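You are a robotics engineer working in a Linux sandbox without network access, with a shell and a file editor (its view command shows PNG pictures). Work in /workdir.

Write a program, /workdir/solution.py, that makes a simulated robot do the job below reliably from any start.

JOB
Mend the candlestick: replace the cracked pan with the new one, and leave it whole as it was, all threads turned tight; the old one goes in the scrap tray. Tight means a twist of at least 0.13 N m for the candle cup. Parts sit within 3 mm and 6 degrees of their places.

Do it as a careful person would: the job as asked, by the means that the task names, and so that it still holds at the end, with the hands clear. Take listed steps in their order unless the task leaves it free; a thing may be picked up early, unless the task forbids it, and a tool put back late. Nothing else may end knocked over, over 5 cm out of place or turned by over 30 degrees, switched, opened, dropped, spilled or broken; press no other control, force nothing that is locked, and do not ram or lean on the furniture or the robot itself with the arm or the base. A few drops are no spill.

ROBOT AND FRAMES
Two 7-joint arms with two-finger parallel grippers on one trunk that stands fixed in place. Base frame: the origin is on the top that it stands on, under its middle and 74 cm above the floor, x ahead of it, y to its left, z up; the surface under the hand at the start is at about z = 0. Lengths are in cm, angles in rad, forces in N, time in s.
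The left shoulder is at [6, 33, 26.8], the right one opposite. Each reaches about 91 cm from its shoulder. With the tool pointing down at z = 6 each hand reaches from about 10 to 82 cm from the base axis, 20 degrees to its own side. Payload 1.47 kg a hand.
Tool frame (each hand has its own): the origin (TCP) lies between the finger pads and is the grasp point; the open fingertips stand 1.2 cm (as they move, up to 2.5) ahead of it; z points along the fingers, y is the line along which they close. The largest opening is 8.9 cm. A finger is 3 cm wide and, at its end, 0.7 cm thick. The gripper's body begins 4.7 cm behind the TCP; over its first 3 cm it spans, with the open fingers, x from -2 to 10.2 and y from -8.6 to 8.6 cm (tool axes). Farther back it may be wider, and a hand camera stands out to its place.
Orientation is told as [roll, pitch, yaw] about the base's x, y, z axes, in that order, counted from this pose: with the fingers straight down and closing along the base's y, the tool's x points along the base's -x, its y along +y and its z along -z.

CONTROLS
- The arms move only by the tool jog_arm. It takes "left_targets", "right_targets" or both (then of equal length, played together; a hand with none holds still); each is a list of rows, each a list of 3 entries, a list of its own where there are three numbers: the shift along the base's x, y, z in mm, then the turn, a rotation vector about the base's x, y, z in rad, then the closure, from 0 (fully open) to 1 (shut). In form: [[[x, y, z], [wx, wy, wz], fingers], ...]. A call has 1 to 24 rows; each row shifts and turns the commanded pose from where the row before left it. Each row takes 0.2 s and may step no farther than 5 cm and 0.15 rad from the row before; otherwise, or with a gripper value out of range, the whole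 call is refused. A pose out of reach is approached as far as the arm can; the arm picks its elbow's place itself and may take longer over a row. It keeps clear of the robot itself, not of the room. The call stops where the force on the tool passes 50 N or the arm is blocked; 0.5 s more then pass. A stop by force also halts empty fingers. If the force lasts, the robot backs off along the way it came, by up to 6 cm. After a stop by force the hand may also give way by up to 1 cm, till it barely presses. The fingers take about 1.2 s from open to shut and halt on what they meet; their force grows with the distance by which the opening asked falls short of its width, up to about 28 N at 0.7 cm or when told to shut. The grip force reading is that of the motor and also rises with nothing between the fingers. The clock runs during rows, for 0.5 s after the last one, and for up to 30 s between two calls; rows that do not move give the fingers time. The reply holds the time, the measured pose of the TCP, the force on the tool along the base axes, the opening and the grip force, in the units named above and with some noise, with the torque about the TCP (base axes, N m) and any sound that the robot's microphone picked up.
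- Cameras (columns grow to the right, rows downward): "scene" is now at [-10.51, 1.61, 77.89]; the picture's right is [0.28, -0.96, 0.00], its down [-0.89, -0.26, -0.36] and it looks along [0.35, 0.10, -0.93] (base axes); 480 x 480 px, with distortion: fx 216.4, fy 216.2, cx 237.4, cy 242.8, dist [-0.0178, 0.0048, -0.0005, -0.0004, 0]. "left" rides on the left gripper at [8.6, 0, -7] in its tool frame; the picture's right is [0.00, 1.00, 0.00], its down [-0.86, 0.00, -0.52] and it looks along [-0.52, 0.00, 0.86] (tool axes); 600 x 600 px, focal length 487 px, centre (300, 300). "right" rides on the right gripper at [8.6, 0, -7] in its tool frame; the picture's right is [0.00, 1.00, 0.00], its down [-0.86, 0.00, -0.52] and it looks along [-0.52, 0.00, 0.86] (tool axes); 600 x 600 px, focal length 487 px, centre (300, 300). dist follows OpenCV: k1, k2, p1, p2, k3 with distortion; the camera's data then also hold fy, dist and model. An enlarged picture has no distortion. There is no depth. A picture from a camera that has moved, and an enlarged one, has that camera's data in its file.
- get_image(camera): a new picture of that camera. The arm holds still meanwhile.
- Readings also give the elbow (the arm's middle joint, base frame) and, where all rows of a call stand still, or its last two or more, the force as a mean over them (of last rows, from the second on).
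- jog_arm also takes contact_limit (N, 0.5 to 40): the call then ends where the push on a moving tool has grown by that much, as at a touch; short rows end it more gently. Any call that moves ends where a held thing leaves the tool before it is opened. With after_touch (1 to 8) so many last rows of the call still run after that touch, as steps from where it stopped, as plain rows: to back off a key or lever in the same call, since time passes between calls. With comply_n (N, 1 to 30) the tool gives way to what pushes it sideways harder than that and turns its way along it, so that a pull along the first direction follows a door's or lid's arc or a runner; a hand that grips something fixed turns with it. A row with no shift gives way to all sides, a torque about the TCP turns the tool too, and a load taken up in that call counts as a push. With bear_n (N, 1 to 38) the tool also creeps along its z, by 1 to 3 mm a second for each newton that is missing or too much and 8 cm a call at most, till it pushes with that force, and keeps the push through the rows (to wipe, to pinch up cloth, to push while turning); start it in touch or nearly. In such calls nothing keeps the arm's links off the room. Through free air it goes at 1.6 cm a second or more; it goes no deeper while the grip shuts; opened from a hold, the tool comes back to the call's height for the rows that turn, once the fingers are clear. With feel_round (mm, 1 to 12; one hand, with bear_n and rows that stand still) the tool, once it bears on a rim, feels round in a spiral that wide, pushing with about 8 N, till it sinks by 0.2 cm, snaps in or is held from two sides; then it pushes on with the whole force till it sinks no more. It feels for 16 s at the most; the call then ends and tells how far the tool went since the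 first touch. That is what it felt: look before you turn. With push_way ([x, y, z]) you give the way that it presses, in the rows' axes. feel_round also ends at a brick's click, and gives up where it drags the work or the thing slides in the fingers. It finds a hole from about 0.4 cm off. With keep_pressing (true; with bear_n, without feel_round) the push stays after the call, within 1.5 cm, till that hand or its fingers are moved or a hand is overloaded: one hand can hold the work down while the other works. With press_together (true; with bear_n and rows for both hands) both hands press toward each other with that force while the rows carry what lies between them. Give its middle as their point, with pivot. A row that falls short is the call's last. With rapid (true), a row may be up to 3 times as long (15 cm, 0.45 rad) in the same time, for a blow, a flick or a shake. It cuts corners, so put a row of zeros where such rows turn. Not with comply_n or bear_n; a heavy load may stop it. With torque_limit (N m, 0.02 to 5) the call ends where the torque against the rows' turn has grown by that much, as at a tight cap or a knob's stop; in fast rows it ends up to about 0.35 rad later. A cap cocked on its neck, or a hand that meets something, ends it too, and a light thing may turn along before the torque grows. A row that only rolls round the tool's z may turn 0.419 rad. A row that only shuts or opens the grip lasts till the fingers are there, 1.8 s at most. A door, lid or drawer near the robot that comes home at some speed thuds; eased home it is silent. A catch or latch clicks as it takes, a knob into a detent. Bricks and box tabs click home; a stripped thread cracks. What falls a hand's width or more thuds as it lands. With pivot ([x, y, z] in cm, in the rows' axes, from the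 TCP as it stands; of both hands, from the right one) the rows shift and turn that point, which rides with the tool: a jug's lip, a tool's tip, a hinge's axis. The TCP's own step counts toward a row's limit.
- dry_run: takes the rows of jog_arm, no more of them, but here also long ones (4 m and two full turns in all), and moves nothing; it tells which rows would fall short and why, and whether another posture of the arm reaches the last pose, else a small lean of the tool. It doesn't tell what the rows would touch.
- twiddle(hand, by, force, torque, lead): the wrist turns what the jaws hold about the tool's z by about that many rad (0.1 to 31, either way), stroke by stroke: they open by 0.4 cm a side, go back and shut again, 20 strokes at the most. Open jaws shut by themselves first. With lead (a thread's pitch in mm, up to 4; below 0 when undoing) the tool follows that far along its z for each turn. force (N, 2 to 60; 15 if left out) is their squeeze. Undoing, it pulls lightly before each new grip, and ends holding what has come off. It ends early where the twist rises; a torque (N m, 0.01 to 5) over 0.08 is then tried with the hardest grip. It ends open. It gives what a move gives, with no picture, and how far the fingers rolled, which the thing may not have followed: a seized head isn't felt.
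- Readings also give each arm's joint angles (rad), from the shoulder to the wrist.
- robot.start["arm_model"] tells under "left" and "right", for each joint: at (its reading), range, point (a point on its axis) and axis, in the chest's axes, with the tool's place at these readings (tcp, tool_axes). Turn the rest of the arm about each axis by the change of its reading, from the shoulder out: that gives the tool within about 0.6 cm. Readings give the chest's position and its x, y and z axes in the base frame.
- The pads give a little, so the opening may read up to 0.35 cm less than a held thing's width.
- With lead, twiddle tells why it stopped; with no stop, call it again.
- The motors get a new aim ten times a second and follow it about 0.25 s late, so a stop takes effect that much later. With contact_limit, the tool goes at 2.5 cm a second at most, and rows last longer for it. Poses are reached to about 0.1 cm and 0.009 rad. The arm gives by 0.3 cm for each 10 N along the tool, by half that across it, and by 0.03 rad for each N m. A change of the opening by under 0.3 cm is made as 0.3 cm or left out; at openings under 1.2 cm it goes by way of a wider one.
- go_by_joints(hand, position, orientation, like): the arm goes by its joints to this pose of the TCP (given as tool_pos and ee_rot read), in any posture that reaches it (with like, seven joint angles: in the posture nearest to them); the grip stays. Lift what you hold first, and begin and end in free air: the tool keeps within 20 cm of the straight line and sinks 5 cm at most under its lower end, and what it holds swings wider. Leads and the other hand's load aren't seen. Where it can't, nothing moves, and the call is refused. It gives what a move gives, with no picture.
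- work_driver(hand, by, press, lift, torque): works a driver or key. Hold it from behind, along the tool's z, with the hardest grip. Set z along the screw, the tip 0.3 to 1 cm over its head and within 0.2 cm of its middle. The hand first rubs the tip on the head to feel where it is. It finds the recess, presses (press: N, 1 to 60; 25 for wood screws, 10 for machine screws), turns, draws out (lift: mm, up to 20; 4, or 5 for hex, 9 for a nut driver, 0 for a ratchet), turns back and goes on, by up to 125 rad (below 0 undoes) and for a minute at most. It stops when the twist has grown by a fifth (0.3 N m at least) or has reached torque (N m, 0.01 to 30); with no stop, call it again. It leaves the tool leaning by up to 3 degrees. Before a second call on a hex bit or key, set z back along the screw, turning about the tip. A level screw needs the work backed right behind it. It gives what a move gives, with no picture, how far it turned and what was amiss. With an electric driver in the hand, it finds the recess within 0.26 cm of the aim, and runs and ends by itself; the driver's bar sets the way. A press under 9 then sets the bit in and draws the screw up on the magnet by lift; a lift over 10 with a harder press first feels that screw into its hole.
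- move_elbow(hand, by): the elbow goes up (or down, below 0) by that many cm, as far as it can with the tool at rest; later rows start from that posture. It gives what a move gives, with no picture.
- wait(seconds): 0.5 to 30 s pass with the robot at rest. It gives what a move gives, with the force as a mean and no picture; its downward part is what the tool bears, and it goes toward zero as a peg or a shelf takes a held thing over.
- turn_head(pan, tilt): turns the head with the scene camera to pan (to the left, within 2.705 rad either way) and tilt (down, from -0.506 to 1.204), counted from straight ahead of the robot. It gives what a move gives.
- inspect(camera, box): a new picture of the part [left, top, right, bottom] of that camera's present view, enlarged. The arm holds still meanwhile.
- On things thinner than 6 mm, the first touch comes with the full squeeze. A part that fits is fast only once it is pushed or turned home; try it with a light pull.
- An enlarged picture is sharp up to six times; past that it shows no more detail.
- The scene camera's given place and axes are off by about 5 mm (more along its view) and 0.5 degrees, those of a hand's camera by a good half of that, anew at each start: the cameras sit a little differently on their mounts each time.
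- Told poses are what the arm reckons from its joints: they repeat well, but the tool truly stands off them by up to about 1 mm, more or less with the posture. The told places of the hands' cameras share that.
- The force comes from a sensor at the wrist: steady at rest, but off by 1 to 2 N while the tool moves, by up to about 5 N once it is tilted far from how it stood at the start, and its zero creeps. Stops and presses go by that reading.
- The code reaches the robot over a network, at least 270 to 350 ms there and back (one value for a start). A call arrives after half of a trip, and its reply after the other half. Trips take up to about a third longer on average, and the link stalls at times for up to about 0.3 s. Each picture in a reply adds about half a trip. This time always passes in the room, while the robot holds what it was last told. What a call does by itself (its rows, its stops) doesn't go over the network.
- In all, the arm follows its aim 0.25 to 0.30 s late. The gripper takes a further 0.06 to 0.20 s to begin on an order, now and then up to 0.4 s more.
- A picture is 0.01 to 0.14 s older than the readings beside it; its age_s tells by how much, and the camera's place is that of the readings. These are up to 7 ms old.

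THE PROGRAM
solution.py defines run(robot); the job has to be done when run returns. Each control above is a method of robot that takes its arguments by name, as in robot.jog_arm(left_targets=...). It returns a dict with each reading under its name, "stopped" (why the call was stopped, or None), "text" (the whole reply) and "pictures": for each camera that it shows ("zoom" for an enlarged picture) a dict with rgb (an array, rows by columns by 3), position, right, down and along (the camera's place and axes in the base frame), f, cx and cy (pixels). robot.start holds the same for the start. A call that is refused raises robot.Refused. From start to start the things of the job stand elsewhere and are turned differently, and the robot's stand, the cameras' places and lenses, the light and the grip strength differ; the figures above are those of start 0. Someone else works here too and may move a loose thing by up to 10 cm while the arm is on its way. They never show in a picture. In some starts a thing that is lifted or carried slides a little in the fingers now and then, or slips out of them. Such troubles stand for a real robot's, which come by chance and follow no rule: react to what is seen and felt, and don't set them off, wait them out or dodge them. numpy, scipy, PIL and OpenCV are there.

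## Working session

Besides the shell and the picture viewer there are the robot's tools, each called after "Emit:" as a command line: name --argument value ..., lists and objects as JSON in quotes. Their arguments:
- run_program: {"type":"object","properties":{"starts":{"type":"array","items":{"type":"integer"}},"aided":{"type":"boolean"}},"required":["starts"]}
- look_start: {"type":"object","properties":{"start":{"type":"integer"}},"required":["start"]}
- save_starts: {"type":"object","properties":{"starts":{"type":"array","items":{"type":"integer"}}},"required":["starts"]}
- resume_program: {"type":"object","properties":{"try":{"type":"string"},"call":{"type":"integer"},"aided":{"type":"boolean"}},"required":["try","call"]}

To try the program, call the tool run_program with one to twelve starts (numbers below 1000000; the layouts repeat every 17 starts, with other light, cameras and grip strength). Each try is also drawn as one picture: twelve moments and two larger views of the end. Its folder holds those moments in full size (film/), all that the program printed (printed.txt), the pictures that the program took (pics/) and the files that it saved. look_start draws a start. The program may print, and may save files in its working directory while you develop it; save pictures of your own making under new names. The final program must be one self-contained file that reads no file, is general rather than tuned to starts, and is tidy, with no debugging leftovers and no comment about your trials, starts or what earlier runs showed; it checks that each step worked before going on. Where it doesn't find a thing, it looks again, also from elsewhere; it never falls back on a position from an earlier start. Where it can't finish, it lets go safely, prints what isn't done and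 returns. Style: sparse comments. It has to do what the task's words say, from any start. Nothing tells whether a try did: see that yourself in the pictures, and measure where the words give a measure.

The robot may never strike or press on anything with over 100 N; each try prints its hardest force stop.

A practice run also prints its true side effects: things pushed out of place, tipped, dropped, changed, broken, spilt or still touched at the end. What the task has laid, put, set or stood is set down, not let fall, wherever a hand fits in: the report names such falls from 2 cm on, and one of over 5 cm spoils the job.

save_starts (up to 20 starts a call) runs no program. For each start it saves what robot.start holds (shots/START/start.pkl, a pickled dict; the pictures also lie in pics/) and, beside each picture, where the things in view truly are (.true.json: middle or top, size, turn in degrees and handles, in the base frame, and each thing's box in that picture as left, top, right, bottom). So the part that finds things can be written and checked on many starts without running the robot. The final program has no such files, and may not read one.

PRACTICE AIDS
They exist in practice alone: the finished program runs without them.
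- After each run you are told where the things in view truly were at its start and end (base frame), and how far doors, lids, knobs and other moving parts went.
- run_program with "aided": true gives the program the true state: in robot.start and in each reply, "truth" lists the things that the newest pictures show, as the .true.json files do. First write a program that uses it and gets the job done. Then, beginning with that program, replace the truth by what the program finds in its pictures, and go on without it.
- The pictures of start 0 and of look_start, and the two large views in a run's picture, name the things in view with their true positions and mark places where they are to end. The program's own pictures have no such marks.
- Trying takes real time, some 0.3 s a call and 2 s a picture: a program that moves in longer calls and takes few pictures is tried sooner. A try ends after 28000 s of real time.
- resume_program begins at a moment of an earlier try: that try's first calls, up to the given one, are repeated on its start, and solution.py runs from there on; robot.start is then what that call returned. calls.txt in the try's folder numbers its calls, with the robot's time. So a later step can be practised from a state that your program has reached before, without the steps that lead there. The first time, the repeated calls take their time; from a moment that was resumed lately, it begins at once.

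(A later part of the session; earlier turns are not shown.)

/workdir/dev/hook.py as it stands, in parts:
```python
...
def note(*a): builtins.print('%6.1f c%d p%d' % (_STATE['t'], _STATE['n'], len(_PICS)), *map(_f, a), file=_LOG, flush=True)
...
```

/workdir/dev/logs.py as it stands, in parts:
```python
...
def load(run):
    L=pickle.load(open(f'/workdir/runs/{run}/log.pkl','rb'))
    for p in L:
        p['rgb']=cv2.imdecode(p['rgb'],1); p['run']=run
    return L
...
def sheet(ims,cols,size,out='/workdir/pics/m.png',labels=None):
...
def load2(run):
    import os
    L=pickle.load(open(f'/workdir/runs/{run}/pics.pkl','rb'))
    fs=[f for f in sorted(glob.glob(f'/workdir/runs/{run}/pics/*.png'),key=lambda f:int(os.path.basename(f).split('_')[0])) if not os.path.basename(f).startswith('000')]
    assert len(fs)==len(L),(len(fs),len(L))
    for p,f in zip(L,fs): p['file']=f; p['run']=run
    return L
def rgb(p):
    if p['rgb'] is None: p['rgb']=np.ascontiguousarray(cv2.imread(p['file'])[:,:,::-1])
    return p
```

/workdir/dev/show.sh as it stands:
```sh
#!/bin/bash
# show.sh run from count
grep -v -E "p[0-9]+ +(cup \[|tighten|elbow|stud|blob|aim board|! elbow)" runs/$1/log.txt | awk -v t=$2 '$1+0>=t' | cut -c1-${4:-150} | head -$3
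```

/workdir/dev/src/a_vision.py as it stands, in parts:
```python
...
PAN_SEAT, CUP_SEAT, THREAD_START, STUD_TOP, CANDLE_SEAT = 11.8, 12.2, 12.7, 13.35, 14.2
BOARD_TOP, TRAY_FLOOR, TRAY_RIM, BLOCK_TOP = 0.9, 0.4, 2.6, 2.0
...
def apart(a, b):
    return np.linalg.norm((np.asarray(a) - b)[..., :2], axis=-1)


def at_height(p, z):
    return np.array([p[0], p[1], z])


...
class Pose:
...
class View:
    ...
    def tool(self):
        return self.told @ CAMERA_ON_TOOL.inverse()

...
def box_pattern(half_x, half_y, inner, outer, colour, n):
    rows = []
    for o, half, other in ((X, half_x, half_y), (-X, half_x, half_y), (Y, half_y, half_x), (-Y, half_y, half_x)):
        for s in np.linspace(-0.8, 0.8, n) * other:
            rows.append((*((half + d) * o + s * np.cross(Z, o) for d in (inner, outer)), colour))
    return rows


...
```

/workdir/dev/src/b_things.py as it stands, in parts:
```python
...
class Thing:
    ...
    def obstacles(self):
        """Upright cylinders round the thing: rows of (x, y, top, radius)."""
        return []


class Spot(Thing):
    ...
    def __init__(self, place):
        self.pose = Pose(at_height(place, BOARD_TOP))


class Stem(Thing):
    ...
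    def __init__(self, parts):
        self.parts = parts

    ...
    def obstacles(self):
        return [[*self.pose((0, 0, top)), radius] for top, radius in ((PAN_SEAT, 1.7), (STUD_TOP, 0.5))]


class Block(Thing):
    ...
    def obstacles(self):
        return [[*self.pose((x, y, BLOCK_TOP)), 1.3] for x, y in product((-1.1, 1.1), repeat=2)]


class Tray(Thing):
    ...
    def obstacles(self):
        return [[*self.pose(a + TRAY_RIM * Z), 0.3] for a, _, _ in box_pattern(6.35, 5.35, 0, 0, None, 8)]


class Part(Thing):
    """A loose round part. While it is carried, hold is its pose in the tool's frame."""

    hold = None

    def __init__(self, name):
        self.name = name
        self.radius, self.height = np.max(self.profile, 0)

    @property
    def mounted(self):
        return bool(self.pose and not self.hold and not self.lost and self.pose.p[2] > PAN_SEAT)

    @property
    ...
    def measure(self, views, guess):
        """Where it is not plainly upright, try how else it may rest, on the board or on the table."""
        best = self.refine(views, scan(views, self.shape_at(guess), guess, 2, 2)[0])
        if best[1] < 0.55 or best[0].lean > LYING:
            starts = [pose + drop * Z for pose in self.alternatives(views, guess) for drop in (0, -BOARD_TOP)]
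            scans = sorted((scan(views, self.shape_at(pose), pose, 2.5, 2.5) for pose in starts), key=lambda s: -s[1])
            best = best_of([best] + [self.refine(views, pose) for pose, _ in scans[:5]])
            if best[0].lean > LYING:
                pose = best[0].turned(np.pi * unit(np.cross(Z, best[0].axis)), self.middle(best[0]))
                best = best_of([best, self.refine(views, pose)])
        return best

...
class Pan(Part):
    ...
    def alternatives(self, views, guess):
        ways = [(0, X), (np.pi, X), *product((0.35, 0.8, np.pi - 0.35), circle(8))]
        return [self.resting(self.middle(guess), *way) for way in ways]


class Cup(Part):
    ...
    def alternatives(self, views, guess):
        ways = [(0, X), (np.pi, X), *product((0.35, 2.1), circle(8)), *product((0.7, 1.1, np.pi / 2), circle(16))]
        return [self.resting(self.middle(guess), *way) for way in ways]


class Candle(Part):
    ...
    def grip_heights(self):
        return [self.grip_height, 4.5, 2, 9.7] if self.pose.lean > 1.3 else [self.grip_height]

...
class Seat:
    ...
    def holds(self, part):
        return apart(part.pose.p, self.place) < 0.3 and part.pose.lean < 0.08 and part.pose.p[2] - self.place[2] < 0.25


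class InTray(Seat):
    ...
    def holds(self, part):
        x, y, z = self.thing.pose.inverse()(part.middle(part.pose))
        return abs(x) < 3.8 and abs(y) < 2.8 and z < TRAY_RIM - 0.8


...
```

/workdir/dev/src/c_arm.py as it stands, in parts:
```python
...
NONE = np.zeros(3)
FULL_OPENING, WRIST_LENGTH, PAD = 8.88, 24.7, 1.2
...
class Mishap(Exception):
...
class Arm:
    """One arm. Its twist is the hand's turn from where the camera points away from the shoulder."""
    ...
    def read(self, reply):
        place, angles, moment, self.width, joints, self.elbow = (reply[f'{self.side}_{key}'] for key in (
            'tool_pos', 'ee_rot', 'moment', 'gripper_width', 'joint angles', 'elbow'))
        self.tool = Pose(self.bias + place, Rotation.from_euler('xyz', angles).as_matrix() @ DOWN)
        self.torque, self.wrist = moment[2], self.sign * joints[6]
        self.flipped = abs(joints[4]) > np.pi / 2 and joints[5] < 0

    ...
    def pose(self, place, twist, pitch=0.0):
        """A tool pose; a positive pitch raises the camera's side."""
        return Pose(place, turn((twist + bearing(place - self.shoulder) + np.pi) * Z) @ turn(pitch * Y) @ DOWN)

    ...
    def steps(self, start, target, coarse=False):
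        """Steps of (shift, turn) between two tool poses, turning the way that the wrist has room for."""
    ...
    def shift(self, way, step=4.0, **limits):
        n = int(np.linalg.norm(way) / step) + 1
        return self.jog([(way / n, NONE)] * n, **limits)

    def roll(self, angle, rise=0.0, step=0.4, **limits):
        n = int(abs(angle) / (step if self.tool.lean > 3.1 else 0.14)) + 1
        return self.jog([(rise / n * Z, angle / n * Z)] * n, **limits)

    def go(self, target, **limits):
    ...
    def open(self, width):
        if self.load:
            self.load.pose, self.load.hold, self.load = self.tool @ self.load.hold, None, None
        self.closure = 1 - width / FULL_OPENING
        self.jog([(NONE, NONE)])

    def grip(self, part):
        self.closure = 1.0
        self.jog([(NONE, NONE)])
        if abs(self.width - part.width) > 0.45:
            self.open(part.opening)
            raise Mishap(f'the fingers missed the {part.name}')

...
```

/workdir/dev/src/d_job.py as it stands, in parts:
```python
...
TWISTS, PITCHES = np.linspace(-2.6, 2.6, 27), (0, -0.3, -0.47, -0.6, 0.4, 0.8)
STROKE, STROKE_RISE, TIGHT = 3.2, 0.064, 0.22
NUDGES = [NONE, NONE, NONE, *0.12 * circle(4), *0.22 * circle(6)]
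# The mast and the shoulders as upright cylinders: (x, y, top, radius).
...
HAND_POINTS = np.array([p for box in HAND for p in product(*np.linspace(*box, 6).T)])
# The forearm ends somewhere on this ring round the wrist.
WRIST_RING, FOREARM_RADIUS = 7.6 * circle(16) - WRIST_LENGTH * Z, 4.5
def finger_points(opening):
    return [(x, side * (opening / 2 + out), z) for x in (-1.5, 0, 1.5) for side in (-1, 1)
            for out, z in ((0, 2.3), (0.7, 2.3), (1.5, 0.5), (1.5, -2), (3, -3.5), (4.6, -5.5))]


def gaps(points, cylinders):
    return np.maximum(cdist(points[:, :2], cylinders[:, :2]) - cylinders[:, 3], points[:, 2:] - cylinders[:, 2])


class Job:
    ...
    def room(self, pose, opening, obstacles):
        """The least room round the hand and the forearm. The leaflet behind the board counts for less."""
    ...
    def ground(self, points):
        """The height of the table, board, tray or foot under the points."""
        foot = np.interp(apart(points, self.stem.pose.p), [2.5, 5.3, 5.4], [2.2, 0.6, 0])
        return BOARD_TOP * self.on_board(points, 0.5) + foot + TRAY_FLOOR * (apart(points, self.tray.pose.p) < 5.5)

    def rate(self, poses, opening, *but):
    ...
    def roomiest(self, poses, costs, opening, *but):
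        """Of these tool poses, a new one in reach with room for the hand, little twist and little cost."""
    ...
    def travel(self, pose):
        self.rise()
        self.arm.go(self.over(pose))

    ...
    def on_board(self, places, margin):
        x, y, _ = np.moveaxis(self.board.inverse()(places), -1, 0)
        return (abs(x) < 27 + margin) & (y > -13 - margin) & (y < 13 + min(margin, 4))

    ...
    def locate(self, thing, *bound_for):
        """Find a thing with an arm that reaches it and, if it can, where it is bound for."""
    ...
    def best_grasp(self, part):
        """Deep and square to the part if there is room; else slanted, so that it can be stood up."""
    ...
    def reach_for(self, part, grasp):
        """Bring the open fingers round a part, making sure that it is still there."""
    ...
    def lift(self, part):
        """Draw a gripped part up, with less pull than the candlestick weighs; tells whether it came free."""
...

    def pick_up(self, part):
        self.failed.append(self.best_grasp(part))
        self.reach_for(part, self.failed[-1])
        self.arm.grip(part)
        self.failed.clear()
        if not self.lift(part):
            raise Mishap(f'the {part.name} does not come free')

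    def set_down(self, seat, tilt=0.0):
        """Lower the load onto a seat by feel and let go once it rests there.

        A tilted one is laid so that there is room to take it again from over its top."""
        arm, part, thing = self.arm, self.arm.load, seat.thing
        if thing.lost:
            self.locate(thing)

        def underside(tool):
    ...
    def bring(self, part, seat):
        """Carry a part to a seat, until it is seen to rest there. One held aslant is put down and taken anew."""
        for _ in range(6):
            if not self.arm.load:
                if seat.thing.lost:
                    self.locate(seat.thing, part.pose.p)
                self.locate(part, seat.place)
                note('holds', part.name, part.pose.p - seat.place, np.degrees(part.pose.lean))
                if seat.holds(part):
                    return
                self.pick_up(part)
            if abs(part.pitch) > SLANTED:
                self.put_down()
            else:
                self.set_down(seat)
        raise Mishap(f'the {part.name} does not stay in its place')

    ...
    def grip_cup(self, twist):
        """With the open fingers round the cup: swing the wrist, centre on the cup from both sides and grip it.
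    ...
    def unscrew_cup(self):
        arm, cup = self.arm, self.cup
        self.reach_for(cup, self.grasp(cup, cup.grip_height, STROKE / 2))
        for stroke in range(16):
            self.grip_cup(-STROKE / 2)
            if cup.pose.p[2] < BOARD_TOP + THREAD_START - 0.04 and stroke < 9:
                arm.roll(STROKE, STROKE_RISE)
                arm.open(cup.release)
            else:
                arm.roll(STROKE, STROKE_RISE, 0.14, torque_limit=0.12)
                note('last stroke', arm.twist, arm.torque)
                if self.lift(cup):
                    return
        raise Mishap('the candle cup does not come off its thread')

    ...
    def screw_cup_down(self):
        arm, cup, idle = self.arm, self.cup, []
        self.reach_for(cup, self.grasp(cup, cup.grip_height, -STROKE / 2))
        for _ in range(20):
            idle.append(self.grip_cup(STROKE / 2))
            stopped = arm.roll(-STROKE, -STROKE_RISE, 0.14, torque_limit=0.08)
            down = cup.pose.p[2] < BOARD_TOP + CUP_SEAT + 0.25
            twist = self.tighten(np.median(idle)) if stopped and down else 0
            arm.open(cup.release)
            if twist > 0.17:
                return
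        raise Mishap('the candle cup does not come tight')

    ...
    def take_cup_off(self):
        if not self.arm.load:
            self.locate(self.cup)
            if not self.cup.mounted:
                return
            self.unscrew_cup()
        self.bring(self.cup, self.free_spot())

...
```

View /workdir/pics/m.png

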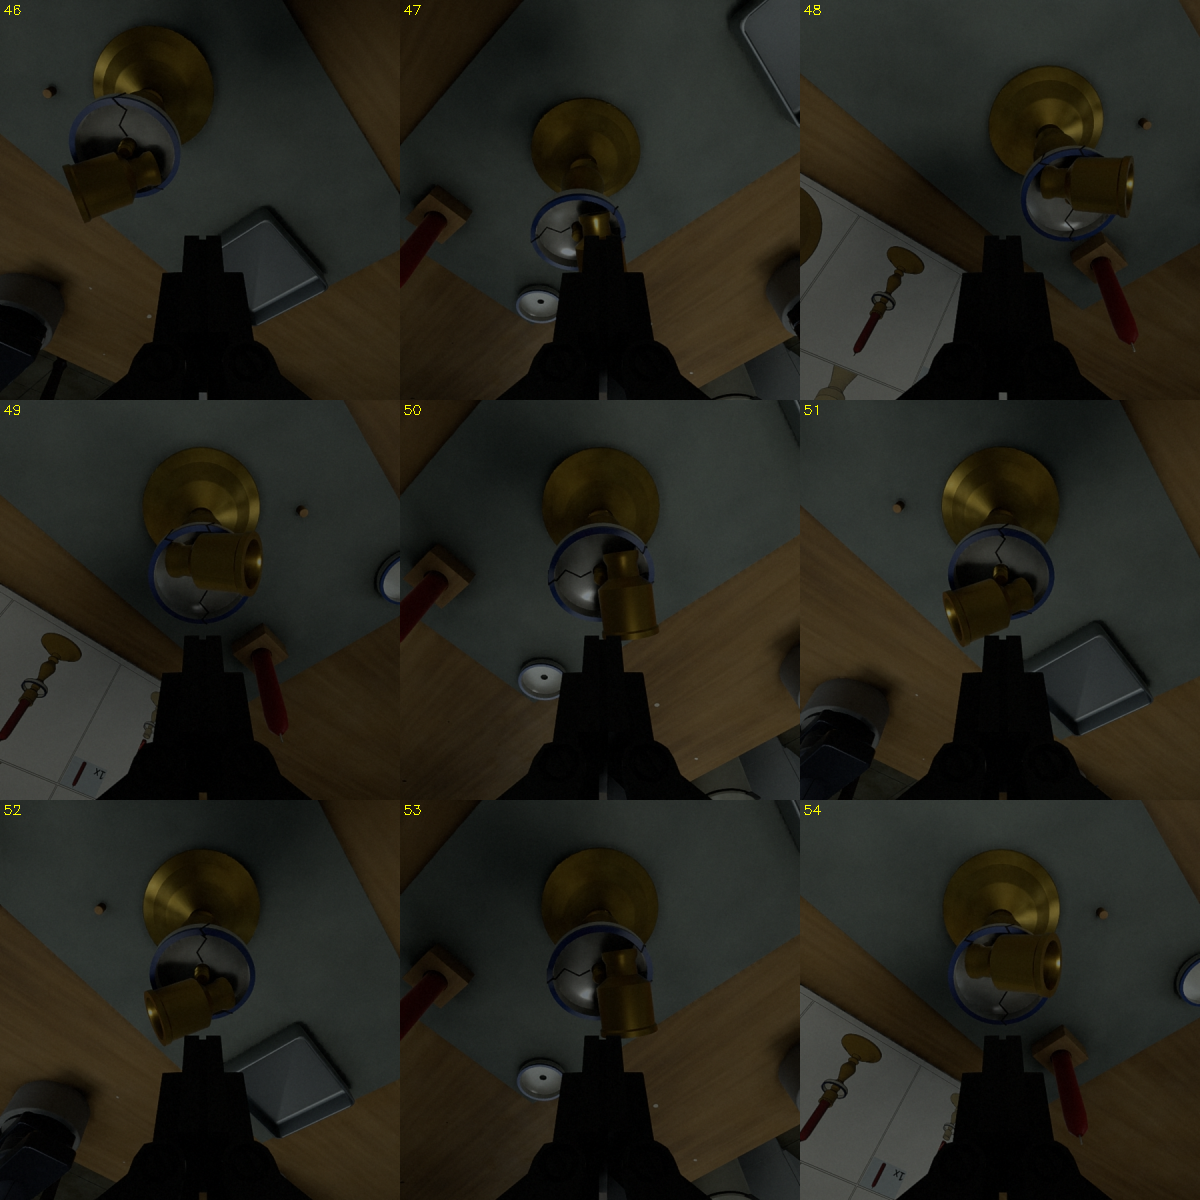

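```bash
cd /workdir && dev/show.sh 040_start145 775 30 150; python - <<'EOF'
import sys; sys.path.insert(0,'dev')
from logs import *
L=load2('040_start146'); M=load2('040_start145')
n=[i for i,p in enumerate(M) if p['last']['time_s']>800][0]
k=[i for i,p in enumerate(M) if p['last']['time_s']>895][0]
P=[L[i-1] for i in (108,130,134,138,150,154)]+[M[n],M[k],M[k+3]]
sheet([np.clip(rgb(p)['rgb']*(110/rgb(p)['rgb'].mean()),0,255).astype('uint8') for p in P],3,400,labels=[p['run'][-3:]+' '+str(p['last']['time_s']) for p in P])
EOF
```

```text
 781.2 c463 p134 examine candle [27.78 11.75  1.87] 90.459 0.837 [0.01 0.   0.02]
 781.2 c463 p134 holds candle [  3.26   9.37 -13.23] 90.459
 781.2 c463 p134 room 0.460 1.170 [-0.8   0.04  0.  ] 4.622
 803.9 c472 p135 reach candle [-0.03  0.01  0.08] 0.734 [ 0.03  0.01 -0.05]
 806.7 c473 p135 PRINT The hand met something on its way.
 817.4 c481 p138 examine candle [27.75 11.79  1.82] 90.296 0.813 [-0.03  0.04 -0.06]
 817.4 c481 p138 holds candle [  3.23   9.41 -13.28] 90.296
 817.4 c481 p138 room 0.025 1.979 [-0.6   0.03  0.  ] 5.223
 835.5 c489 p139 reach candle [0.01 0.32 0.23] 0.719 [ 0.04 -0.03  0.1 ]
 838.2 c490 p139 PRINT The hand met something on its way.
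 847.8 c497 p142 examine candle [27.76 11.71  1.76] 90.402 0.795 [ 0.01 -0.07 -0.05]
 847.8 c497 p142 holds candle [  3.24   9.34 -13.34] 90.402
 847.8 c497 p142 room 0.318 0.918 [-0.8   0.04  0.  ] 6.741
 868.0 c507 p143 reach candle [-0.07 -0.04  0.41] 0.462 [-0.03 -0.05  0.  ]
 870.6 c509 p144 reach candle [-0.05 -0.07 -0.08] 0.469 [0.02 0.03 0.04]
 881.3 c515 p145 room -0.276 1.966 [-0.62  0.48  0.  ] 0
 887.6 c517 p145   ! (heard: thud)
 887.6 c517 p145 DROP candle [ 34.77 -18.04  24.42]
 889.3 c518 p145 PRINT The candle slipped out of the fingers.
 898.6 c525 p148 examine candle [ 34.34 -21.26   1.74] 69.670 0.691 [-0.38 -3.17  0.84]
 906.2 c531 p151 examine candle [ 34.31 -21.27   1.75] 70.491 0.743 [-0.02 -0.01  0.01]
 906.2 c531 p151 holds candle [  9.79 -23.65 -13.35] 70.491
 906.2 c531 p151 room 0.177 1.584 [-0.21 -0.16  0.  ] 3.454
 923.0 c537 p152 reach candle [-0.44 -0.05  0.5 ] 0.726 [-0.02 -0.03 -0.07]
 926.4 c538 p152 PRINT The hand met something on its way.
 936.2 c546 p155 examine candle [ 34.32 -21.26   1.76] 70.277 0.718 [0.01 0.01 0.01]
 936.2 c546 p155 holds candle [  9.8  -23.64 -13.34] 70.277
 936.2 c546 p155 room -0.021 1.305 [-0.63 -0.46  0.  ] 3.811
 952.7 c552 p156 reach candle [-0.52 -0.04  0.49] 0.554 [0.06 0.02 0.02]
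 956.0 c553 p156 PRINT The hand met something on its way.
```

View /workdir/pics/m.png

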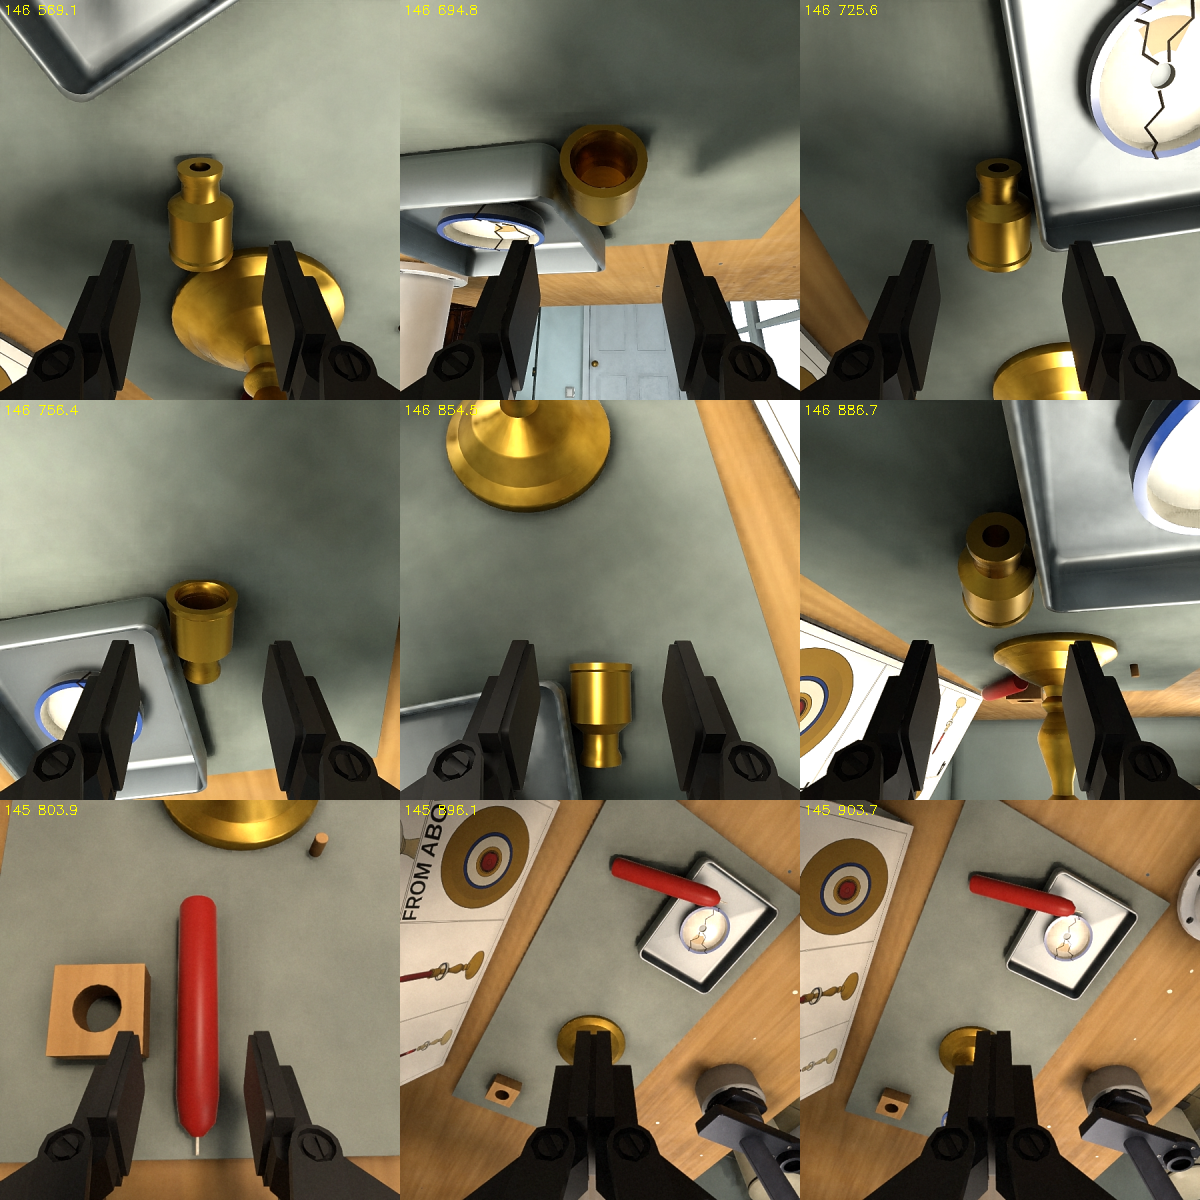

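```bash
cd /workdir && cp -r dev/src dev/src_bak1 && python - <<'EOF'
def sub(p,a,b):
    s=open(p).read(); assert s.count(a)==1,(p,a,s.count(a)); open(p,'w').write(s.replace(a,b))
B,C,D='dev/src/b_things.py','dev/src/c_arm.py','dev/src/d_job.py'
sub(B,"        return [[*self.pose((x, y, BLOCK_TOP)), 1.3] for x, y in product((-1.1, 1.1), repeat=2)]",
"        return [[*self.pose((x, y, BLOCK_TOP)), 2.3 - half] for half in (1.0, 1.8)\n                for x, y in product((-half, half), repeat=2)]")
sub(B,"        return [[*self.pose(a + TRAY_RIM * Z), 0.3] for a, _, _ in box_pattern(6.35, 5.35, 0, 0, None, 8)]",
"        grid = product(np.linspace(-6.35, 6.35, 19), np.linspace(-5.35, 5.35, 17))\n        return [[*self.pose((x, y, TRAY_RIM)), 0.45] for x, y in grid if abs(x) > 6.3 or abs(y) > 5.3]")
sub(B,'''        """Where it is not plainly upright, try how else it may rest, on the board or on the table."""''',
'''        """Where it is not plainly upright, try how else it may rest: on the board, the table or the stem."""''')
sub(B,"            starts = [pose + drop * Z for pose in self.alternatives(views, guess) for drop in (0, -BOARD_TOP)]\n",
"            levels = (0, PAN_SEAT + 0.7) if guess.p[2] > PAN_SEAT else (0, -BOARD_TOP)\n            starts = [pose + level * Z for pose in self.alternatives(views, guess) for level in levels]\n")
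sub(B,"if self.pose.lean > 1.3 else [self.grip_height]","if self.pose.lean > 1 else [self.grip_height]")
sub(B,"    hold = None\n\n    def __init__(self, name):","    hold, misses = None, 0\n\n    def __init__(self, name):")
sub(D,"""    return [(x, side * (opening / 2 + out), z) for x in (-1.5, 0, 1.5) for side in (-1, 1)
            for out, z in ((0, 2.3), (0.7, 2.3), (1.5, 0.5), (1.5, -2), (3, -3.5), (4.6, -5.5))]""",
"""    return [(x, side * (opening / 2 + out), z) for x in np.linspace(-1.5, 1.5, 5) for side in (-1, 1)
            for out, z in FINGER]""")
sub(D,"# The forearm ends somewhere","# A finger's outline as (distance from its pad, place along the tool).\nFINGER = [(0, 1.4), (0, 2.3), (0.7, 2.3), (0.8, 1.4), (1.5, 0.5), (1.5, -0.7), (1.5, -2), (3, -3.5), (4.6, -5.5)]\n# The forearm ends somewhere")
sub(D,'''        """The height of the table, board, tray or foot under the points."""
        foot = np.interp(apart(points, self.stem.pose.p), [2.5, 5.3, 5.4], [2.2, 0.6, 0])
        return BOARD_TOP * self.on_board(points, 0.5) + foot + TRAY_FLOOR * (apart(points, self.tray.pose.p) < 5.5)
''','''        """The height of the table, board, tray or candlestick under the points."""
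        radii = apart(points, self.stem.pose.p)
        stem = np.where((radii < 3.2) & (points[..., 2] > PAN_SEAT), STUD_TOP,
                        np.interp(radii, [2.5, 5.3, 5.4], [2.2, 0.6, 0]))
        return BOARD_TOP * self.on_board(points, 0.5) + stem + TRAY_FLOOR * (apart(points, self.tray.pose.p) < 5.5)
''')
s=open(D).read()
old=s[s.index("    def pick_up(self, part):"):s.index("    def set_down(self, seat")]
new='''    def push_clear(self, part):
        """With shut fingers, slide a part that is hemmed in toward open room."""
        arm, middle, own = self.arm, part.middle(part.pose), np.array(part.obstacles())[:, :3] * [1, 1, 0]
        others, pushes = self.obstacles(part), {}
        for twist, side in product(TWISTS, (-1, 1)):
            R = arm.pose(middle, twist).R
            way = side * R[:, 1]
            rooms = [gaps(own + s * way, others).min() - part.radius for s in range(1, PUSH + 1)]
            if min(rooms) > -0.7 and self.on_board(middle + PUSH * way, -1):
                behind = middle + (((own - middle) @ way).min() - part.radius - 1.5) * way
                pushes[Pose(at_height(behind, self.ground(behind) + 2.9), R)] = way, -min(rooms[-1], 4)
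        start = self.roomiest(list(pushes), [cost for _, cost in pushes.values()], 0)
        way = pushes[start][0]
        note('push', part.name, start.p, way)
        arm.open(0)
        self.travel(start)
        arm.go(start, contact_limit=5)
        arm.shift((PUSH + 1) * way, 0.4, contact_limit=4)
        part.pose += PUSH * way
        arm.shift(-way)

    def pick_up(self, part):
        part.misses += 1
        self.failed.append(self.best_grasp(part))
        self.reach_for(part, self.failed[-1])
        self.arm.grip(part)
        self.failed.clear()
        part.misses = 0
        if not self.lift(part):
            raise Mishap(f'the {part.name} does not come free')

'''
s=s.replace(old,new)
old=s[s.index("        for stroke in range(16):"):s.index("        raise Mishap('the candle cup does not come off")]
new='''        for stroke in range(16):
            self.grip_cup(-STROKE / 2)
            height = cup.pose.p[2] - BOARD_TOP
            stopped = arm.roll(STROKE, STROKE_RISE, torque_limit=1 if height < CUP_SEAT + 0.25 else 0.1)
            note('stroke', height, stopped, arm.twist, arm.torque)
            if not stopped and height < THREAD_START - 0.04 and stroke < 9:
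                arm.open(cup.release)
            elif self.lift(cup):
                return
'''
s=s.replace(old,new)
open(D,'w').write(s)
sub(D,"arm.roll(-STROKE, -STROKE_RISE, 0.14, torque_limit=0.08)","arm.roll(-STROKE, -STROKE_RISE, torque_limit=0.08)")
sub(C,"""    def roll(self, angle, rise=0.0, step=0.4, **limits):
        n = int(abs(angle) / (step if self.tool.lean > 3.1 else 0.14)) + 1""","""    def roll(self, angle, rise=0.0, **limits):
        n = int(abs(angle) / (0.4 if self.tool.lean > 3.1 and not limits else 0.14)) + 1""")
sub(D,"STROKE, STROKE_RISE, TIGHT = 3.2, 0.064, 0.22\n","STROKE, STROKE_RISE, TIGHT, PUSH = 3.2, 0.064, 0.22, 5\n")
sub(D,"""                if seat.holds(part):
                    return
                self.pick_up(part)
""","""                if seat.holds(part):
                    return
                if part.misses > 2:
                    part.misses = 0
                    self.push_clear(part)
                    continue
                self.pick_up(part)
""")
sub(D,"""            self.locate(self.cup)
            if not self.cup.mounted:
                return
            self.unscrew_cup()
""","""            self.locate(self.cup)
            if self.cup.mounted and self.cup.pose.lean < 0.15:
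                self.unscrew_cup()
""")
EOF
cat > dev/x_slip.py <<'EOF'
# Development only: lets the load go early in a carry, to practise the recovery.
_jog, _persist = Arm.jog, Job.persist
_DROP = {'left': None, 'rng': None}
DROP_P = dict(take_candle_out=0.6, take_cup_off=0.8, scrap_old_pan=0.7, fit_new_pan=0.5, screw_cup_on=0.6, put_candle_in=0.7)
def persist(self, step):
    if _DROP['rng'] is None:
        _DROP['rng'] = np.random.default_rng(int(abs(sum(self.robot.start['pictures']['scene']['position'])) * 1e4) + SEED)
    rng = _DROP['rng']
    high = step.__name__ in ('take_candle_out', 'take_cup_off', 'scrap_old_pan')
    _DROP['left'] = rng.uniform(1.0, 12 if high else 30) if rng.random() < DROP_P.get(step.__name__, 0) else None
    return _persist(self, step)
def jog(self, steps, **limits):
    if self.load and _DROP['left'] is not None and not limits:
        d = np.cumsum([np.linalg.norm(s[0]) for s in steps])
        if d[-1] < _DROP['left']: _DROP['left'] -= d[-1]
        else:
            i = int(np.searchsorted(d, _DROP['left'])); _DROP['left'] = None
            j = max(0, i - 2)
            rows = self.rows(steps[:i + 1] + [(NONE, NONE)] * 2)
            key, = rows
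            for r in rows[key][j:]: r[2] = 1 - (self.load.width + 1.2) / FULL_OPENING
            for k in range(0, len(rows[key]), 24): self.read(self.robot.jog_arm(**{key: rows[key][k:k + 24]}))
            note('DROP', self.load.name, self.tool.p)
            return _jog(self, [(NONE, NONE)])
    return _jog(self, steps, **limits)
Arm.jog, Job.persist = jog, persist
SEED = 1
EOF
python dev/build.py x_drop
```

```text
1465 lines
```

Emit:
run_program --starts '[145,146,150,154]'

```text
start 145: the program ran to its end; ended at 1047 s after 580 calls; force stops 0; side effects: none; picture: runs/041_start145/film.png
truly, at the start (base frame, cm): candlestick stem middle [24.3, 2.3, 7.6], turned -81.0 degrees; new pan middle [20.3, 19.0, 1.6], turned 36.0 degrees; red candle middle [24.3, 2.3, 21.0], turned -81.0 degrees; candle cup middle [24.3, 2.3, 15.3], turned -81.0 degrees; cracked pan middle [24.3, 2.3, 13.4], turned -81.0 degrees; scrap tray top [21.3, -20.1, 1.3], turned -92.0 degrees; candlestick leaflet middle [52.2, -2.8, 13.3], turned -91.0 degrees; candlestick project board middle [26.0, -2.3, 1.5], turned -92.0 degrees
truly, at the end (base frame, cm): candlestick stem middle [24.5, 2.4, 7.6], turned -84.0 degrees; new pan middle [24.5, 2.3, 13.4], turned 83.0 degrees; red candle middle [24.4, 2.5, 21.0], turned 109.0 degrees; candle cup middle [24.5, 2.4, 15.3], turned -116.0 degrees; cracked pan middle [21.3, -20.1, 2.0], turned 40.0 degrees; scrap tray top [21.4, -20.2, 1.3], turned -92.0 degrees; candlestick project board middle [26.0, -2.3, 1.5], turned -92.0 degrees; candlestick leaflet middle [52.2, -2.8, 13.3], turned -91.0 degrees
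99 The candle slipped out of the fingers.
274 The candle cup slipped out of the fingers.
645 The candle cup has moved.
915 The candle slipped out of the fingers.
1047 The candlestick is mended.

start 146: the program ran to its end; ended at 1312 s after 700 calls; force stops 0; side effects: none; picture: runs/041_start146/film.png
truly, at the start (base frame, cm): candlestick stem middle [33.8, 6.1, 7.6], turned -47.0 degrees; new pan middle [18.7, 1.6, 1.5], turned -37.0 degrees; red candle middle [33.8, 6.1, 21.0], turned -47.0 degrees; candle cup middle [33.8, 6.1, 15.3], turned -47.0 degrees; cracked pan middle [33.8, 6.1, 13.4], turned -47.0 degrees; scrap tray top [27.1, -15.5, 1.3], turned -93.0 degrees; candlestick leaflet middle [58.7, 13.2, 13.3], turned -87.0 degrees; scrap tray middle [27.1, -15.5, 2.2], turned -93.0 degrees; candlestick project board middle [32.0, 2.3, 1.5], turned -93.0 degrees
truly, at the end (base frame, cm): candlestick stem middle [33.8, 5.9, 7.6], turned -48.0 degrees; new pan middle [33.8, 5.9, 13.4], turned 115.0 degrees; red candle middle [33.8, 5.9, 21.0], turned -168.0 degrees; candle cup middle [33.8, 5.9, 15.3], turned 67.0 degrees; cracked pan middle [27.1, -15.5, 2.0], turned -35.0 degrees; scrap tray top [27.1, -15.5, 1.3], turned -93.0 degrees; candlestick project board middle [32.0, 2.3, 1.5], turned -93.0 degrees; candlestick leaflet middle [59.0, 13.2, 13.3], turned -88.0 degrees
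98 The candle slipped out of the fingers.
284 The candle cup slipped out of the fingers.
469 The new pan slipped out of the fingers.
618 The candle cup slipped out of the fingers.
1031 The hand met something on its way.
1056 The hand met something on its way.
1078 The hand met something on its way.
1312 The candlestick is mended.

start 150: the program ran to its end; ended at 968 s after 565 calls; force stops 0; side effects: cs cracked was dropped, not set down; picture: runs/041_start150/film.png
truly, at the start (base frame, cm): candlestick stem middle [32.9, 4.4, 7.6], turned -67.0 degrees; new pan middle [24.2, 23.7, 1.6], turned -31.0 degrees; red candle middle [32.9, 4.4, 21.0], turned -67.0 degrees; candle cup middle [32.9, 4.4, 15.3], turned -67.0 degrees; cracked pan middle [32.9, 4.4, 13.4], turned -67.0 degrees; scrap tray top [25.4, -17.0, 1.3], turned -97.0 degrees; scrap tray middle [25.4, -17.0, 2.2], turned -97.0 degrees; candlestick project board middle [31.7, 0.3, 1.5], turned -97.0 degrees; candlestick leaflet middle [62.0, 2.4, 13.3], turned -90.0 degrees
truly, at the end (base frame, cm): candlestick stem middle [32.9, 4.2, 7.6], turned -68.0 degrees; new pan middle [33.0, 4.2, 13.4], turned 30.0 degrees; red candle middle [32.9, 4.2, 21.0], turned -56.0 degrees; candle cup middle [32.9, 4.2, 15.3], turned 19.0 degrees; cracked pan middle [25.7, -14.7, 2.0], turned -131.0 degrees; scrap tray top [25.4, -17.1, 1.3], turned -97.0 degrees; candlestick project board middle [31.7, 0.3, 1.5], turned -97.0 degrees; candlestick leaflet middle [62.0, 2.4, 13.3], turned -90.0 degrees
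274 The candle cup slipped out of the fingers.
523 The cracked pan slipped out of the fingers.
645 The candle cup has moved.
707 The candle cup slipped out of the fingers.
968 The candlestick is mended.

start 154: the program ran to its end; ended at 1070 s after 577 calls; force stops 0; side effects: cs cracked was dropped, not set down; picture: runs/041_start154/film.png
truly, at the start (base frame, cm): candlestick stem middle [36.2, -4.1, 7.6], turned -112.0 degrees; new pan middle [31.3, 9.4, 1.6], turned 134.0 degrees; red candle middle [36.2, -4.1, 21.0], turned -112.0 degrees; candle cup middle [36.2, -4.1, 15.3], turned -112.0 degrees; cracked pan middle [36.2, -4.1, 13.4], turned -112.0 degrees; scrap tray top [19.3, -12.6, 1.3], turned 179.0 degrees; candlestick project board middle [31.7, -9.8, 1.5], turned -94.0 degrees; candlestick leaflet middle [60.3, -15.9, 13.3], turned -88.0 degrees; scrap tray middle [19.3, -12.6, 2.2], turned 179.0 degrees
truly, at the end (base frame, cm): candlestick stem middle [36.2, -4.2, 7.6], turned -113.0 degrees; new pan middle [36.3, -4.2, 13.4], turned 79.0 degrees; red candle middle [36.2, -4.2, 21.0], turned -101.0 degrees; candle cup middle [36.2, -4.2, 15.3], turned -15.0 degrees; cracked pan middle [18.8, -12.8, 2.0], turned -148.0 degrees; scrap tray top [19.3, -12.6, 1.3], turned 179.0 degrees; candlestick project board middle [31.7, -9.8, 1.5], turned -94.0 degrees; candlestick leaflet middle [61.0, -15.9, 13.3], turned -89.0 degrees; scrap tray middle [19.3, -12.6, 2.2], turned 179.0 degrees
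87 The candle slipped out of the fingers.
257 The candle cup slipped out of the fingers.
365 The cracked pan slipped out of the fingers.
463 The hand met something on its way.
496 The hand met something on its way.
524 The hand met something on its way.
533 The left hand has no way there.
583 The hand met something on its way.
615 The hand met something on its way.
664 The candle cup slipped out of the fingers.
1069 The candlestick is mended.
```

```bash
cd /workdir && grep -E "stroke|push|DROP|PRINT|lift stopped|examine candle cup|room" runs/041_start150/log.txt | awk '$1>255 && $1<480' | cut -c1-130; echo; dev/show.sh 041_start154 360 50 130; echo;  dev/show.sh 041_start146 990 40 130; dev/show.sh 041_start145 600 14 130
```

```text
 263.8 c147 p44 stroke 12.692 False 1.598 -0.020
 269.8 c151 p45 room 2.152 0.200 [ 0.  0. -0.] 0
 272.4 c153 p45 DROP candle cup [34.47  0.47 21.31]
 274.2 c154 p45 PRINT The candle cup slipped out of the fingers.
 282.1 c161 p48 examine candle cup [32.83  3.74  0.89] 86.600 0.275 [-1.6   3.25 -0.01]
 301.0 c173 p54 examine candle cup [33.25  3.13 13.08] 0.269 0.622 [ 0.51 -1.12 -0.02]
 327.7 c186 p58 stroke 12.214 False 1.605 -0.010
 341.5 c193 p60 stroke 12.199 False 1.597 -0.010
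 354.8 c200 p62 stroke 12.191 False 1.602 -0.010
 368.2 c207 p64 stroke 12.194 False 1.603 -0.010
 381.6 c214 p66 stroke 12.203 False 1.598 0.000
 394.9 c221 p68 stroke 12.195 False 1.598 -0.010
 408.1 c228 p70 stroke 12.206 False 1.600 -0.040
 421.5 c235 p72 stroke 12.217 False 1.599 -0.010
 434.7 c242 p74 stroke 12.198 False 1.597 -0.010
 447.9 c249 p76 stroke 12.184 False 1.594 -0.010
 454.0 c253 p77 room 2.159 0.200 [-0.01 -0.    0.  ] 0

 362.7 c209 p71   ! (heard: thud)
 362.7 c209 p71 DROP cracked pan [ 19.23 -12.64  19.83]
 364.8 c210 p71 PRINT The cracked pan slipped out of the fingers.
 372.8 c216 p74 examine cracked pan [ 18.8  -12.86   1.28] 0.251 0.774 [-0.43 -0.21  0.38]
 372.8 c216 p74 holds cracked pan [-0.4  -0.26 -0.02] 0.251
 372.8 c216 p74 DONE scrap_old_pan
 380.3 c222 p77 examine new pan [31.4   9.31  0.91] 0.768 0.760 [-0.4   0.31  0.01]
 380.3 c222 p77 holds new pan [ -4.85  13.51 -11.79] 0.768
 380.3 c222 p77 room 2.131 0.800 [ 0. -0.  0.] 0.314
 394.4 c227 p78 reach new pan [-0.04 -0.02 -0.05] 0.886 [-0.04 -0.04  0.07]
 397.1 c229 p79 reach new pan [-0.02 -0.01 -0.04] 0.848 [0.03 0.02 0.02]
 407.7 c235 p80 held new pan [-0.02 -0.01  2.38] -0.329 0.856 5.680
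 407.7 c235 p80 room 3.848 0.000 [ 0.  0. -0.] 0
 412.1 c239 p81 held new pan [-0.02 -0.01  2.39] -0.398 0.775 5.680
 412.1 c239 p81 aim candlestick [ 0.03 -0.01 -0.  ] 0.723
 419.8 c244 p83 lowered new pan True 0.019 [ 0.03 -0.05  0.02] 0.000
 432.7 c253 p86 examine new pan [36.31 -4.26 12.68] 0.239 0.828 [-0.01  0.   -0.04]
 432.7 c253 p86 holds new pan [ 0.03 -0.04 -0.02] 0.239
 432.7 c253 p86 DONE fit_new_pan
 439.9 c259 p89 examine candle cup [ 48.13 -10.67   1.35] 87.990 0.704 [ 0.   -0.   -0.03]
 439.9 c259 p89 holds candle cup [ 11.85  -6.45 -12.25] 87.990
 439.9 c259 p89 room -0.145 1.074 [-0.06 -0.06  0.  ] 6.322
 460.5 c264 p90 reach candle cup [-0.04 -0.12  0.33] 0.719 [-0.01 -0.02 -0.  ]
 463.2 c265 p90 PRINT The hand met something on its way.
 473.4 c272 p93 examine candle cup [ 48.27 -10.66   1.45] 89.999 0.693 [0.14 0.01 0.1 ]
 473.4 c272 p93 holds candle cup [ 11.99  -6.44 -12.15] 89.999
 473.4 c272 p93 room -0.237 1.056 [ 0.29 -0.07  0.  ] 6.668
 493.5 c277 p94 reach candle cup [ 0.02 -0.03  0.01] 0.613 [-0.01 -0.04 -0.01]
 496.0 c278 p94 PRINT The hand met something on its way.
 505.0 c285 p97 examine candle cup [ 48.27 -10.65   1.41] 89.986 0.679 [-0.    0.01 -0.03]
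 505.0 c285 p97 holds candle cup [ 11.99  -6.43 -12.19] 89.986
 505.0 c285 p97 room -0.224 2.085 [ 0.38 -0.1   0.  ] 6.931
 521.6 c290 p98 reach candle cup [-0.01  0.    0.05] 0.542 [-0.05  0.02  0.01]
 524.0 c291 p98 PRINT The hand met something on its way.
 532.8 c298 p101 examine candle cup [ 48.27 -10.68   1.46] 89.866 0.690 [ 0.01 -0.03  0.05]
 532.8 c298 p101 holds candle cup [ 11.99  -6.46 -12.14] 89.866
 532.8 c298 p101 PRINT The left hand has no way there.
 560.3 c310 p104 examine candle cup [ 48.31 -10.64   1.48] 91.191 0.652 [0.03 0.04 0.02]
 560.3 c310 p104 holds candle cup [ 12.03  -6.42 -12.12] 91.191
 560.3 c310 p104 room -0.252 0.758 [-0.51  0.01  0.  ] 4.559
 580.2 c315 p105 reach candle cup [-0.    0.04  0.03] 0.535 [-0.03  0.03 -0.09]
 582.7 c316 p105 PRINT The hand met something on its way.
 592.2 c323 p108 examine candle cup [ 48.3  -10.64   1.44] 90.556 0.673 [-0.   -0.   -0.04]
 592.2 c323 p108 holds candle cup [ 12.02  -6.42 -12.16] 90.556
 592.2 c323 p108 room -0.177 0.795 [ 0.03 -0.07  0.  ] 6.476
 611.8 c328 p109 reach candle cup [-0.    0.09  0.08] 0.640 [-0.07  0.04 -0.05]
 614.6 c329 p109 PRINT The hand met something on its way.
 623.5 c336 p112 examine candle cup [ 48.31 -10.63   1.41] 90.195 0.686 [ 0.    0.01 -0.02]
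 623.5 c336 p112 holds candle cup [ 12.03  -6.41 -12.19] 90.195
 623.5 c336 p112 room -0.104 2.368 [-0.29 -0.08  0.  ] 6.920

1004.8 c544 p168 DONE screw_cup_on
1014.7 c551 p171 examine candle [43.11 12.41  1.91] 90.711 0.753 [-0.01 -0.05 -0.01]
1014.7 c551 p171 holds candle [  9.43   6.53 -13.17] 90.711
1014.7 c551 p171 room 0.501 1.488 [-0.37  0.24  0.  ] 5.310
1027.9 c556 p172 reach candle [0.14 0.27 0.1 ] 0.764 [-0.05  0.03 -0.02]
1030.6 c557 p172 PRINT The hand met something on its way.
1039.5 c564 p175 examine candle [43.13 12.43  1.94] 90.977 0.759 [0.02 0.02 0.03]
1039.5 c564 p175 holds candle [  9.45   6.55 -13.14] 90.977
1039.5 c564 p175 room 0.317 1.692 [-0.69  0.32  0.  ] 4.970
1052.9 c569 p176 reach candle [0.05 0.05 0.25] 0.675 [-0.02 -0.01 -0.02]
1055.7 c570 p176 PRINT The hand met something on its way.
1065.0 c577 p179 examine candle [43.14 12.41  1.9 ] 90.485 0.775 [ 0.02 -0.02 -0.04]
1065.0 c577 p179 holds candle [  9.47   6.53 -13.19] 90.485
1065.0 c577 p179 room 0.190 1.420 [-0.39  0.23  0.  ] 4.660
1078.5 c581 p179 PRINT The hand met something on its way.
1087.7 c588 p182 examine candle [43.11 12.42  1.93] 90.890 0.757 [-0.03  0.01  0.03]
1087.7 c588 p182 holds candle [  9.44   6.55 -13.16] 90.890
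1087.7 c588 p182 room 0.651 2.470 [ 0. -0.  0.] -1.328
1087.7 c589 p182 push candle [47.08 10.6   2.9 ] [-0.17  0.99  0.  ]
1116.6 c601 p185 examine candle [43.12 12.42  1.88] 90.924 0.743 [ 0.87 -4.92 -0.05]
1124.4 c607 p188 examine candle [43.11 12.41  1.89] 90.579 0.754 [-0.01 -0.01  0.01]
1124.4 c607 p188 holds candle [  9.43   6.53 -13.19] 90.579
1124.4 c607 p188 room 0.686 1.417 [-0. -0.  0.] 6.898
1141.3 c612 p189 reach candle [0.14 0.21 0.08] 0.713 [ 0.02 -0.    0.03]
1144.2 c614 p190 reach candle [ 0.2   0.25 -0.08] 0.722 [-0.02  0.03  0.13]
1154.7 c620 p191 room 1.851 0.776 [-0.01 -0.02  0.  ] -3.615
1174.1 c626 p192 lowered candle True -0.004 [-0.01 -0.   -0.  ] 1.571
1186.9 c635 p195 examine candle [18.7  -0.95  1.93] 91.156 0.836 [0.   0.04 0.02]
1186.9 c635 p195 holds candle [-14.97  -6.82 -13.15] 91.156
1186.9 c635 p195 room 1.308 0.759 [ 0.18  0.57 -0.  ] 4.567
1204.2 c641 p196 reach candle [ 0.2  -0.05  0.05] 0.736 [-0.04 -0.02  0.  ]
1206.8 c643 p197 reach candle [ 0.25 -0.06  0.07] 0.760 [-0.01 -0.02  0.04]
1218.5 c649 p198 room 3.200 0.415 [-0.53 -0.83  0.  ] 0
1238.8 c656 p199 lowered candle True 0.017 [-0.07 -0.16  0.02] 0
1254.7 c666 p202 examine candle [ 39.69 -16.36   0.92] 0.174 0.848 [-0.07  0.06 -0.  ]
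1254.7 c666 p202 holds candle [  6.02 -22.24 -14.17] 0.174
1254.7 c666 p202 room 2.496 0.000 [ 0. -0.  0.] 0.162
1264.3 c671 p203 reach candle [ 0.05 -0.02  0.16] 0.835 [-0.02 -0.01 -0.02]
1268.8 c673 p204 reach candle [ 0.1  -0.1   0.01] 0.714 [ 0.03  0.01 -0.02]
1281.0 c680 p205 held candle [0.05 0.02 8.26] -0.434 0.621 2.000
 606.6 c337 p103 room 0.840 2.177 [-0.7   0.32  0.  ] 0
 623.0 c343 p104 lowered candle cup True -0.027 [-0.05 -0.02 -0.03] 0
 636.0 c352 p107 examine candle cup [ 32.61 -13.82   1.  ] 0.991 0.677 [ 0.05 -0.06  0.13]
 636.0 c352 p107 holds candle cup [  8.18 -16.16 -12.6 ] 0.991
 636.0 c352 p107 room 2.522 1.400 [ 0. -0.  0.] 0.320
 645.2 c357 p108 reach candle cup [0.84 0.05 0.15] 0.027 [ 0.05 -0.01 -0.02]
 645.2 c357 p108 PRINT The candle cup has moved.
 653.6 c364 p111 examine candle cup [ 34.43 -12.23   0.82] 46.273 0.160 [ 1.83  1.59 -0.18]
 673.6 c376 p117 examine candle cup [35.95 -9.44  1.  ] 0.389 0.682 [1.1  0.13 0.1 ]
 673.6 c376 p117 holds candle cup [ 11.52 -11.78 -12.6 ] 0.389
 673.6 c376 p117 room 1.563 0.200 [ 0. -0.  0.] 0.120
 684.5 c381 p118 reach candle cup [-0.02  0.05 -0.1 ] 0.733 [-0.09 -0.01  0.03]
 687.6 c383 p119 reach candle cup [-0.07  0.04 -0.09] 0.756 [-0.04 -0.03  0.07]
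 697.9 c389 p120 held candle cup [-0.   -0.01  4.16] -0.265 0.590 2.880
```

```bash
cd /workdir && sed -n 586,596p runs/041_start146/calls.txt; python - <<'EOF'
import sys; sys.path.insert(0,'dev')
from logs import *
L=load2('041_start146'); M=load2('041_start154')
P=[L[i-1] for i in (169,171,172,176,189,190)]+[M[i-1] for i in (87,90,109)]
sheet([np.clip(rgb(p)['rgb']*(110/rgb(p)['rgb'].mean()),0,255).astype('uint8') for p in P],3,400,labels=[p['run'][-3:]+' '+str(p['last']['time_s']) for p in P])
EOF
```

```text
586 1085.6 s get_image
587 1087.7 s jog_arm
588 1088.2 s get_image
589 1089.5 s dry_run
590 1091.5 s jog_arm
591 1094.0 s jog_arm
592 1103.2 s jog_arm
593 1105.3 s jog_arm
594 1106.7 s jog_arm
595 1108.8 s jog_arm
596 1111.4 s jog_arm
```

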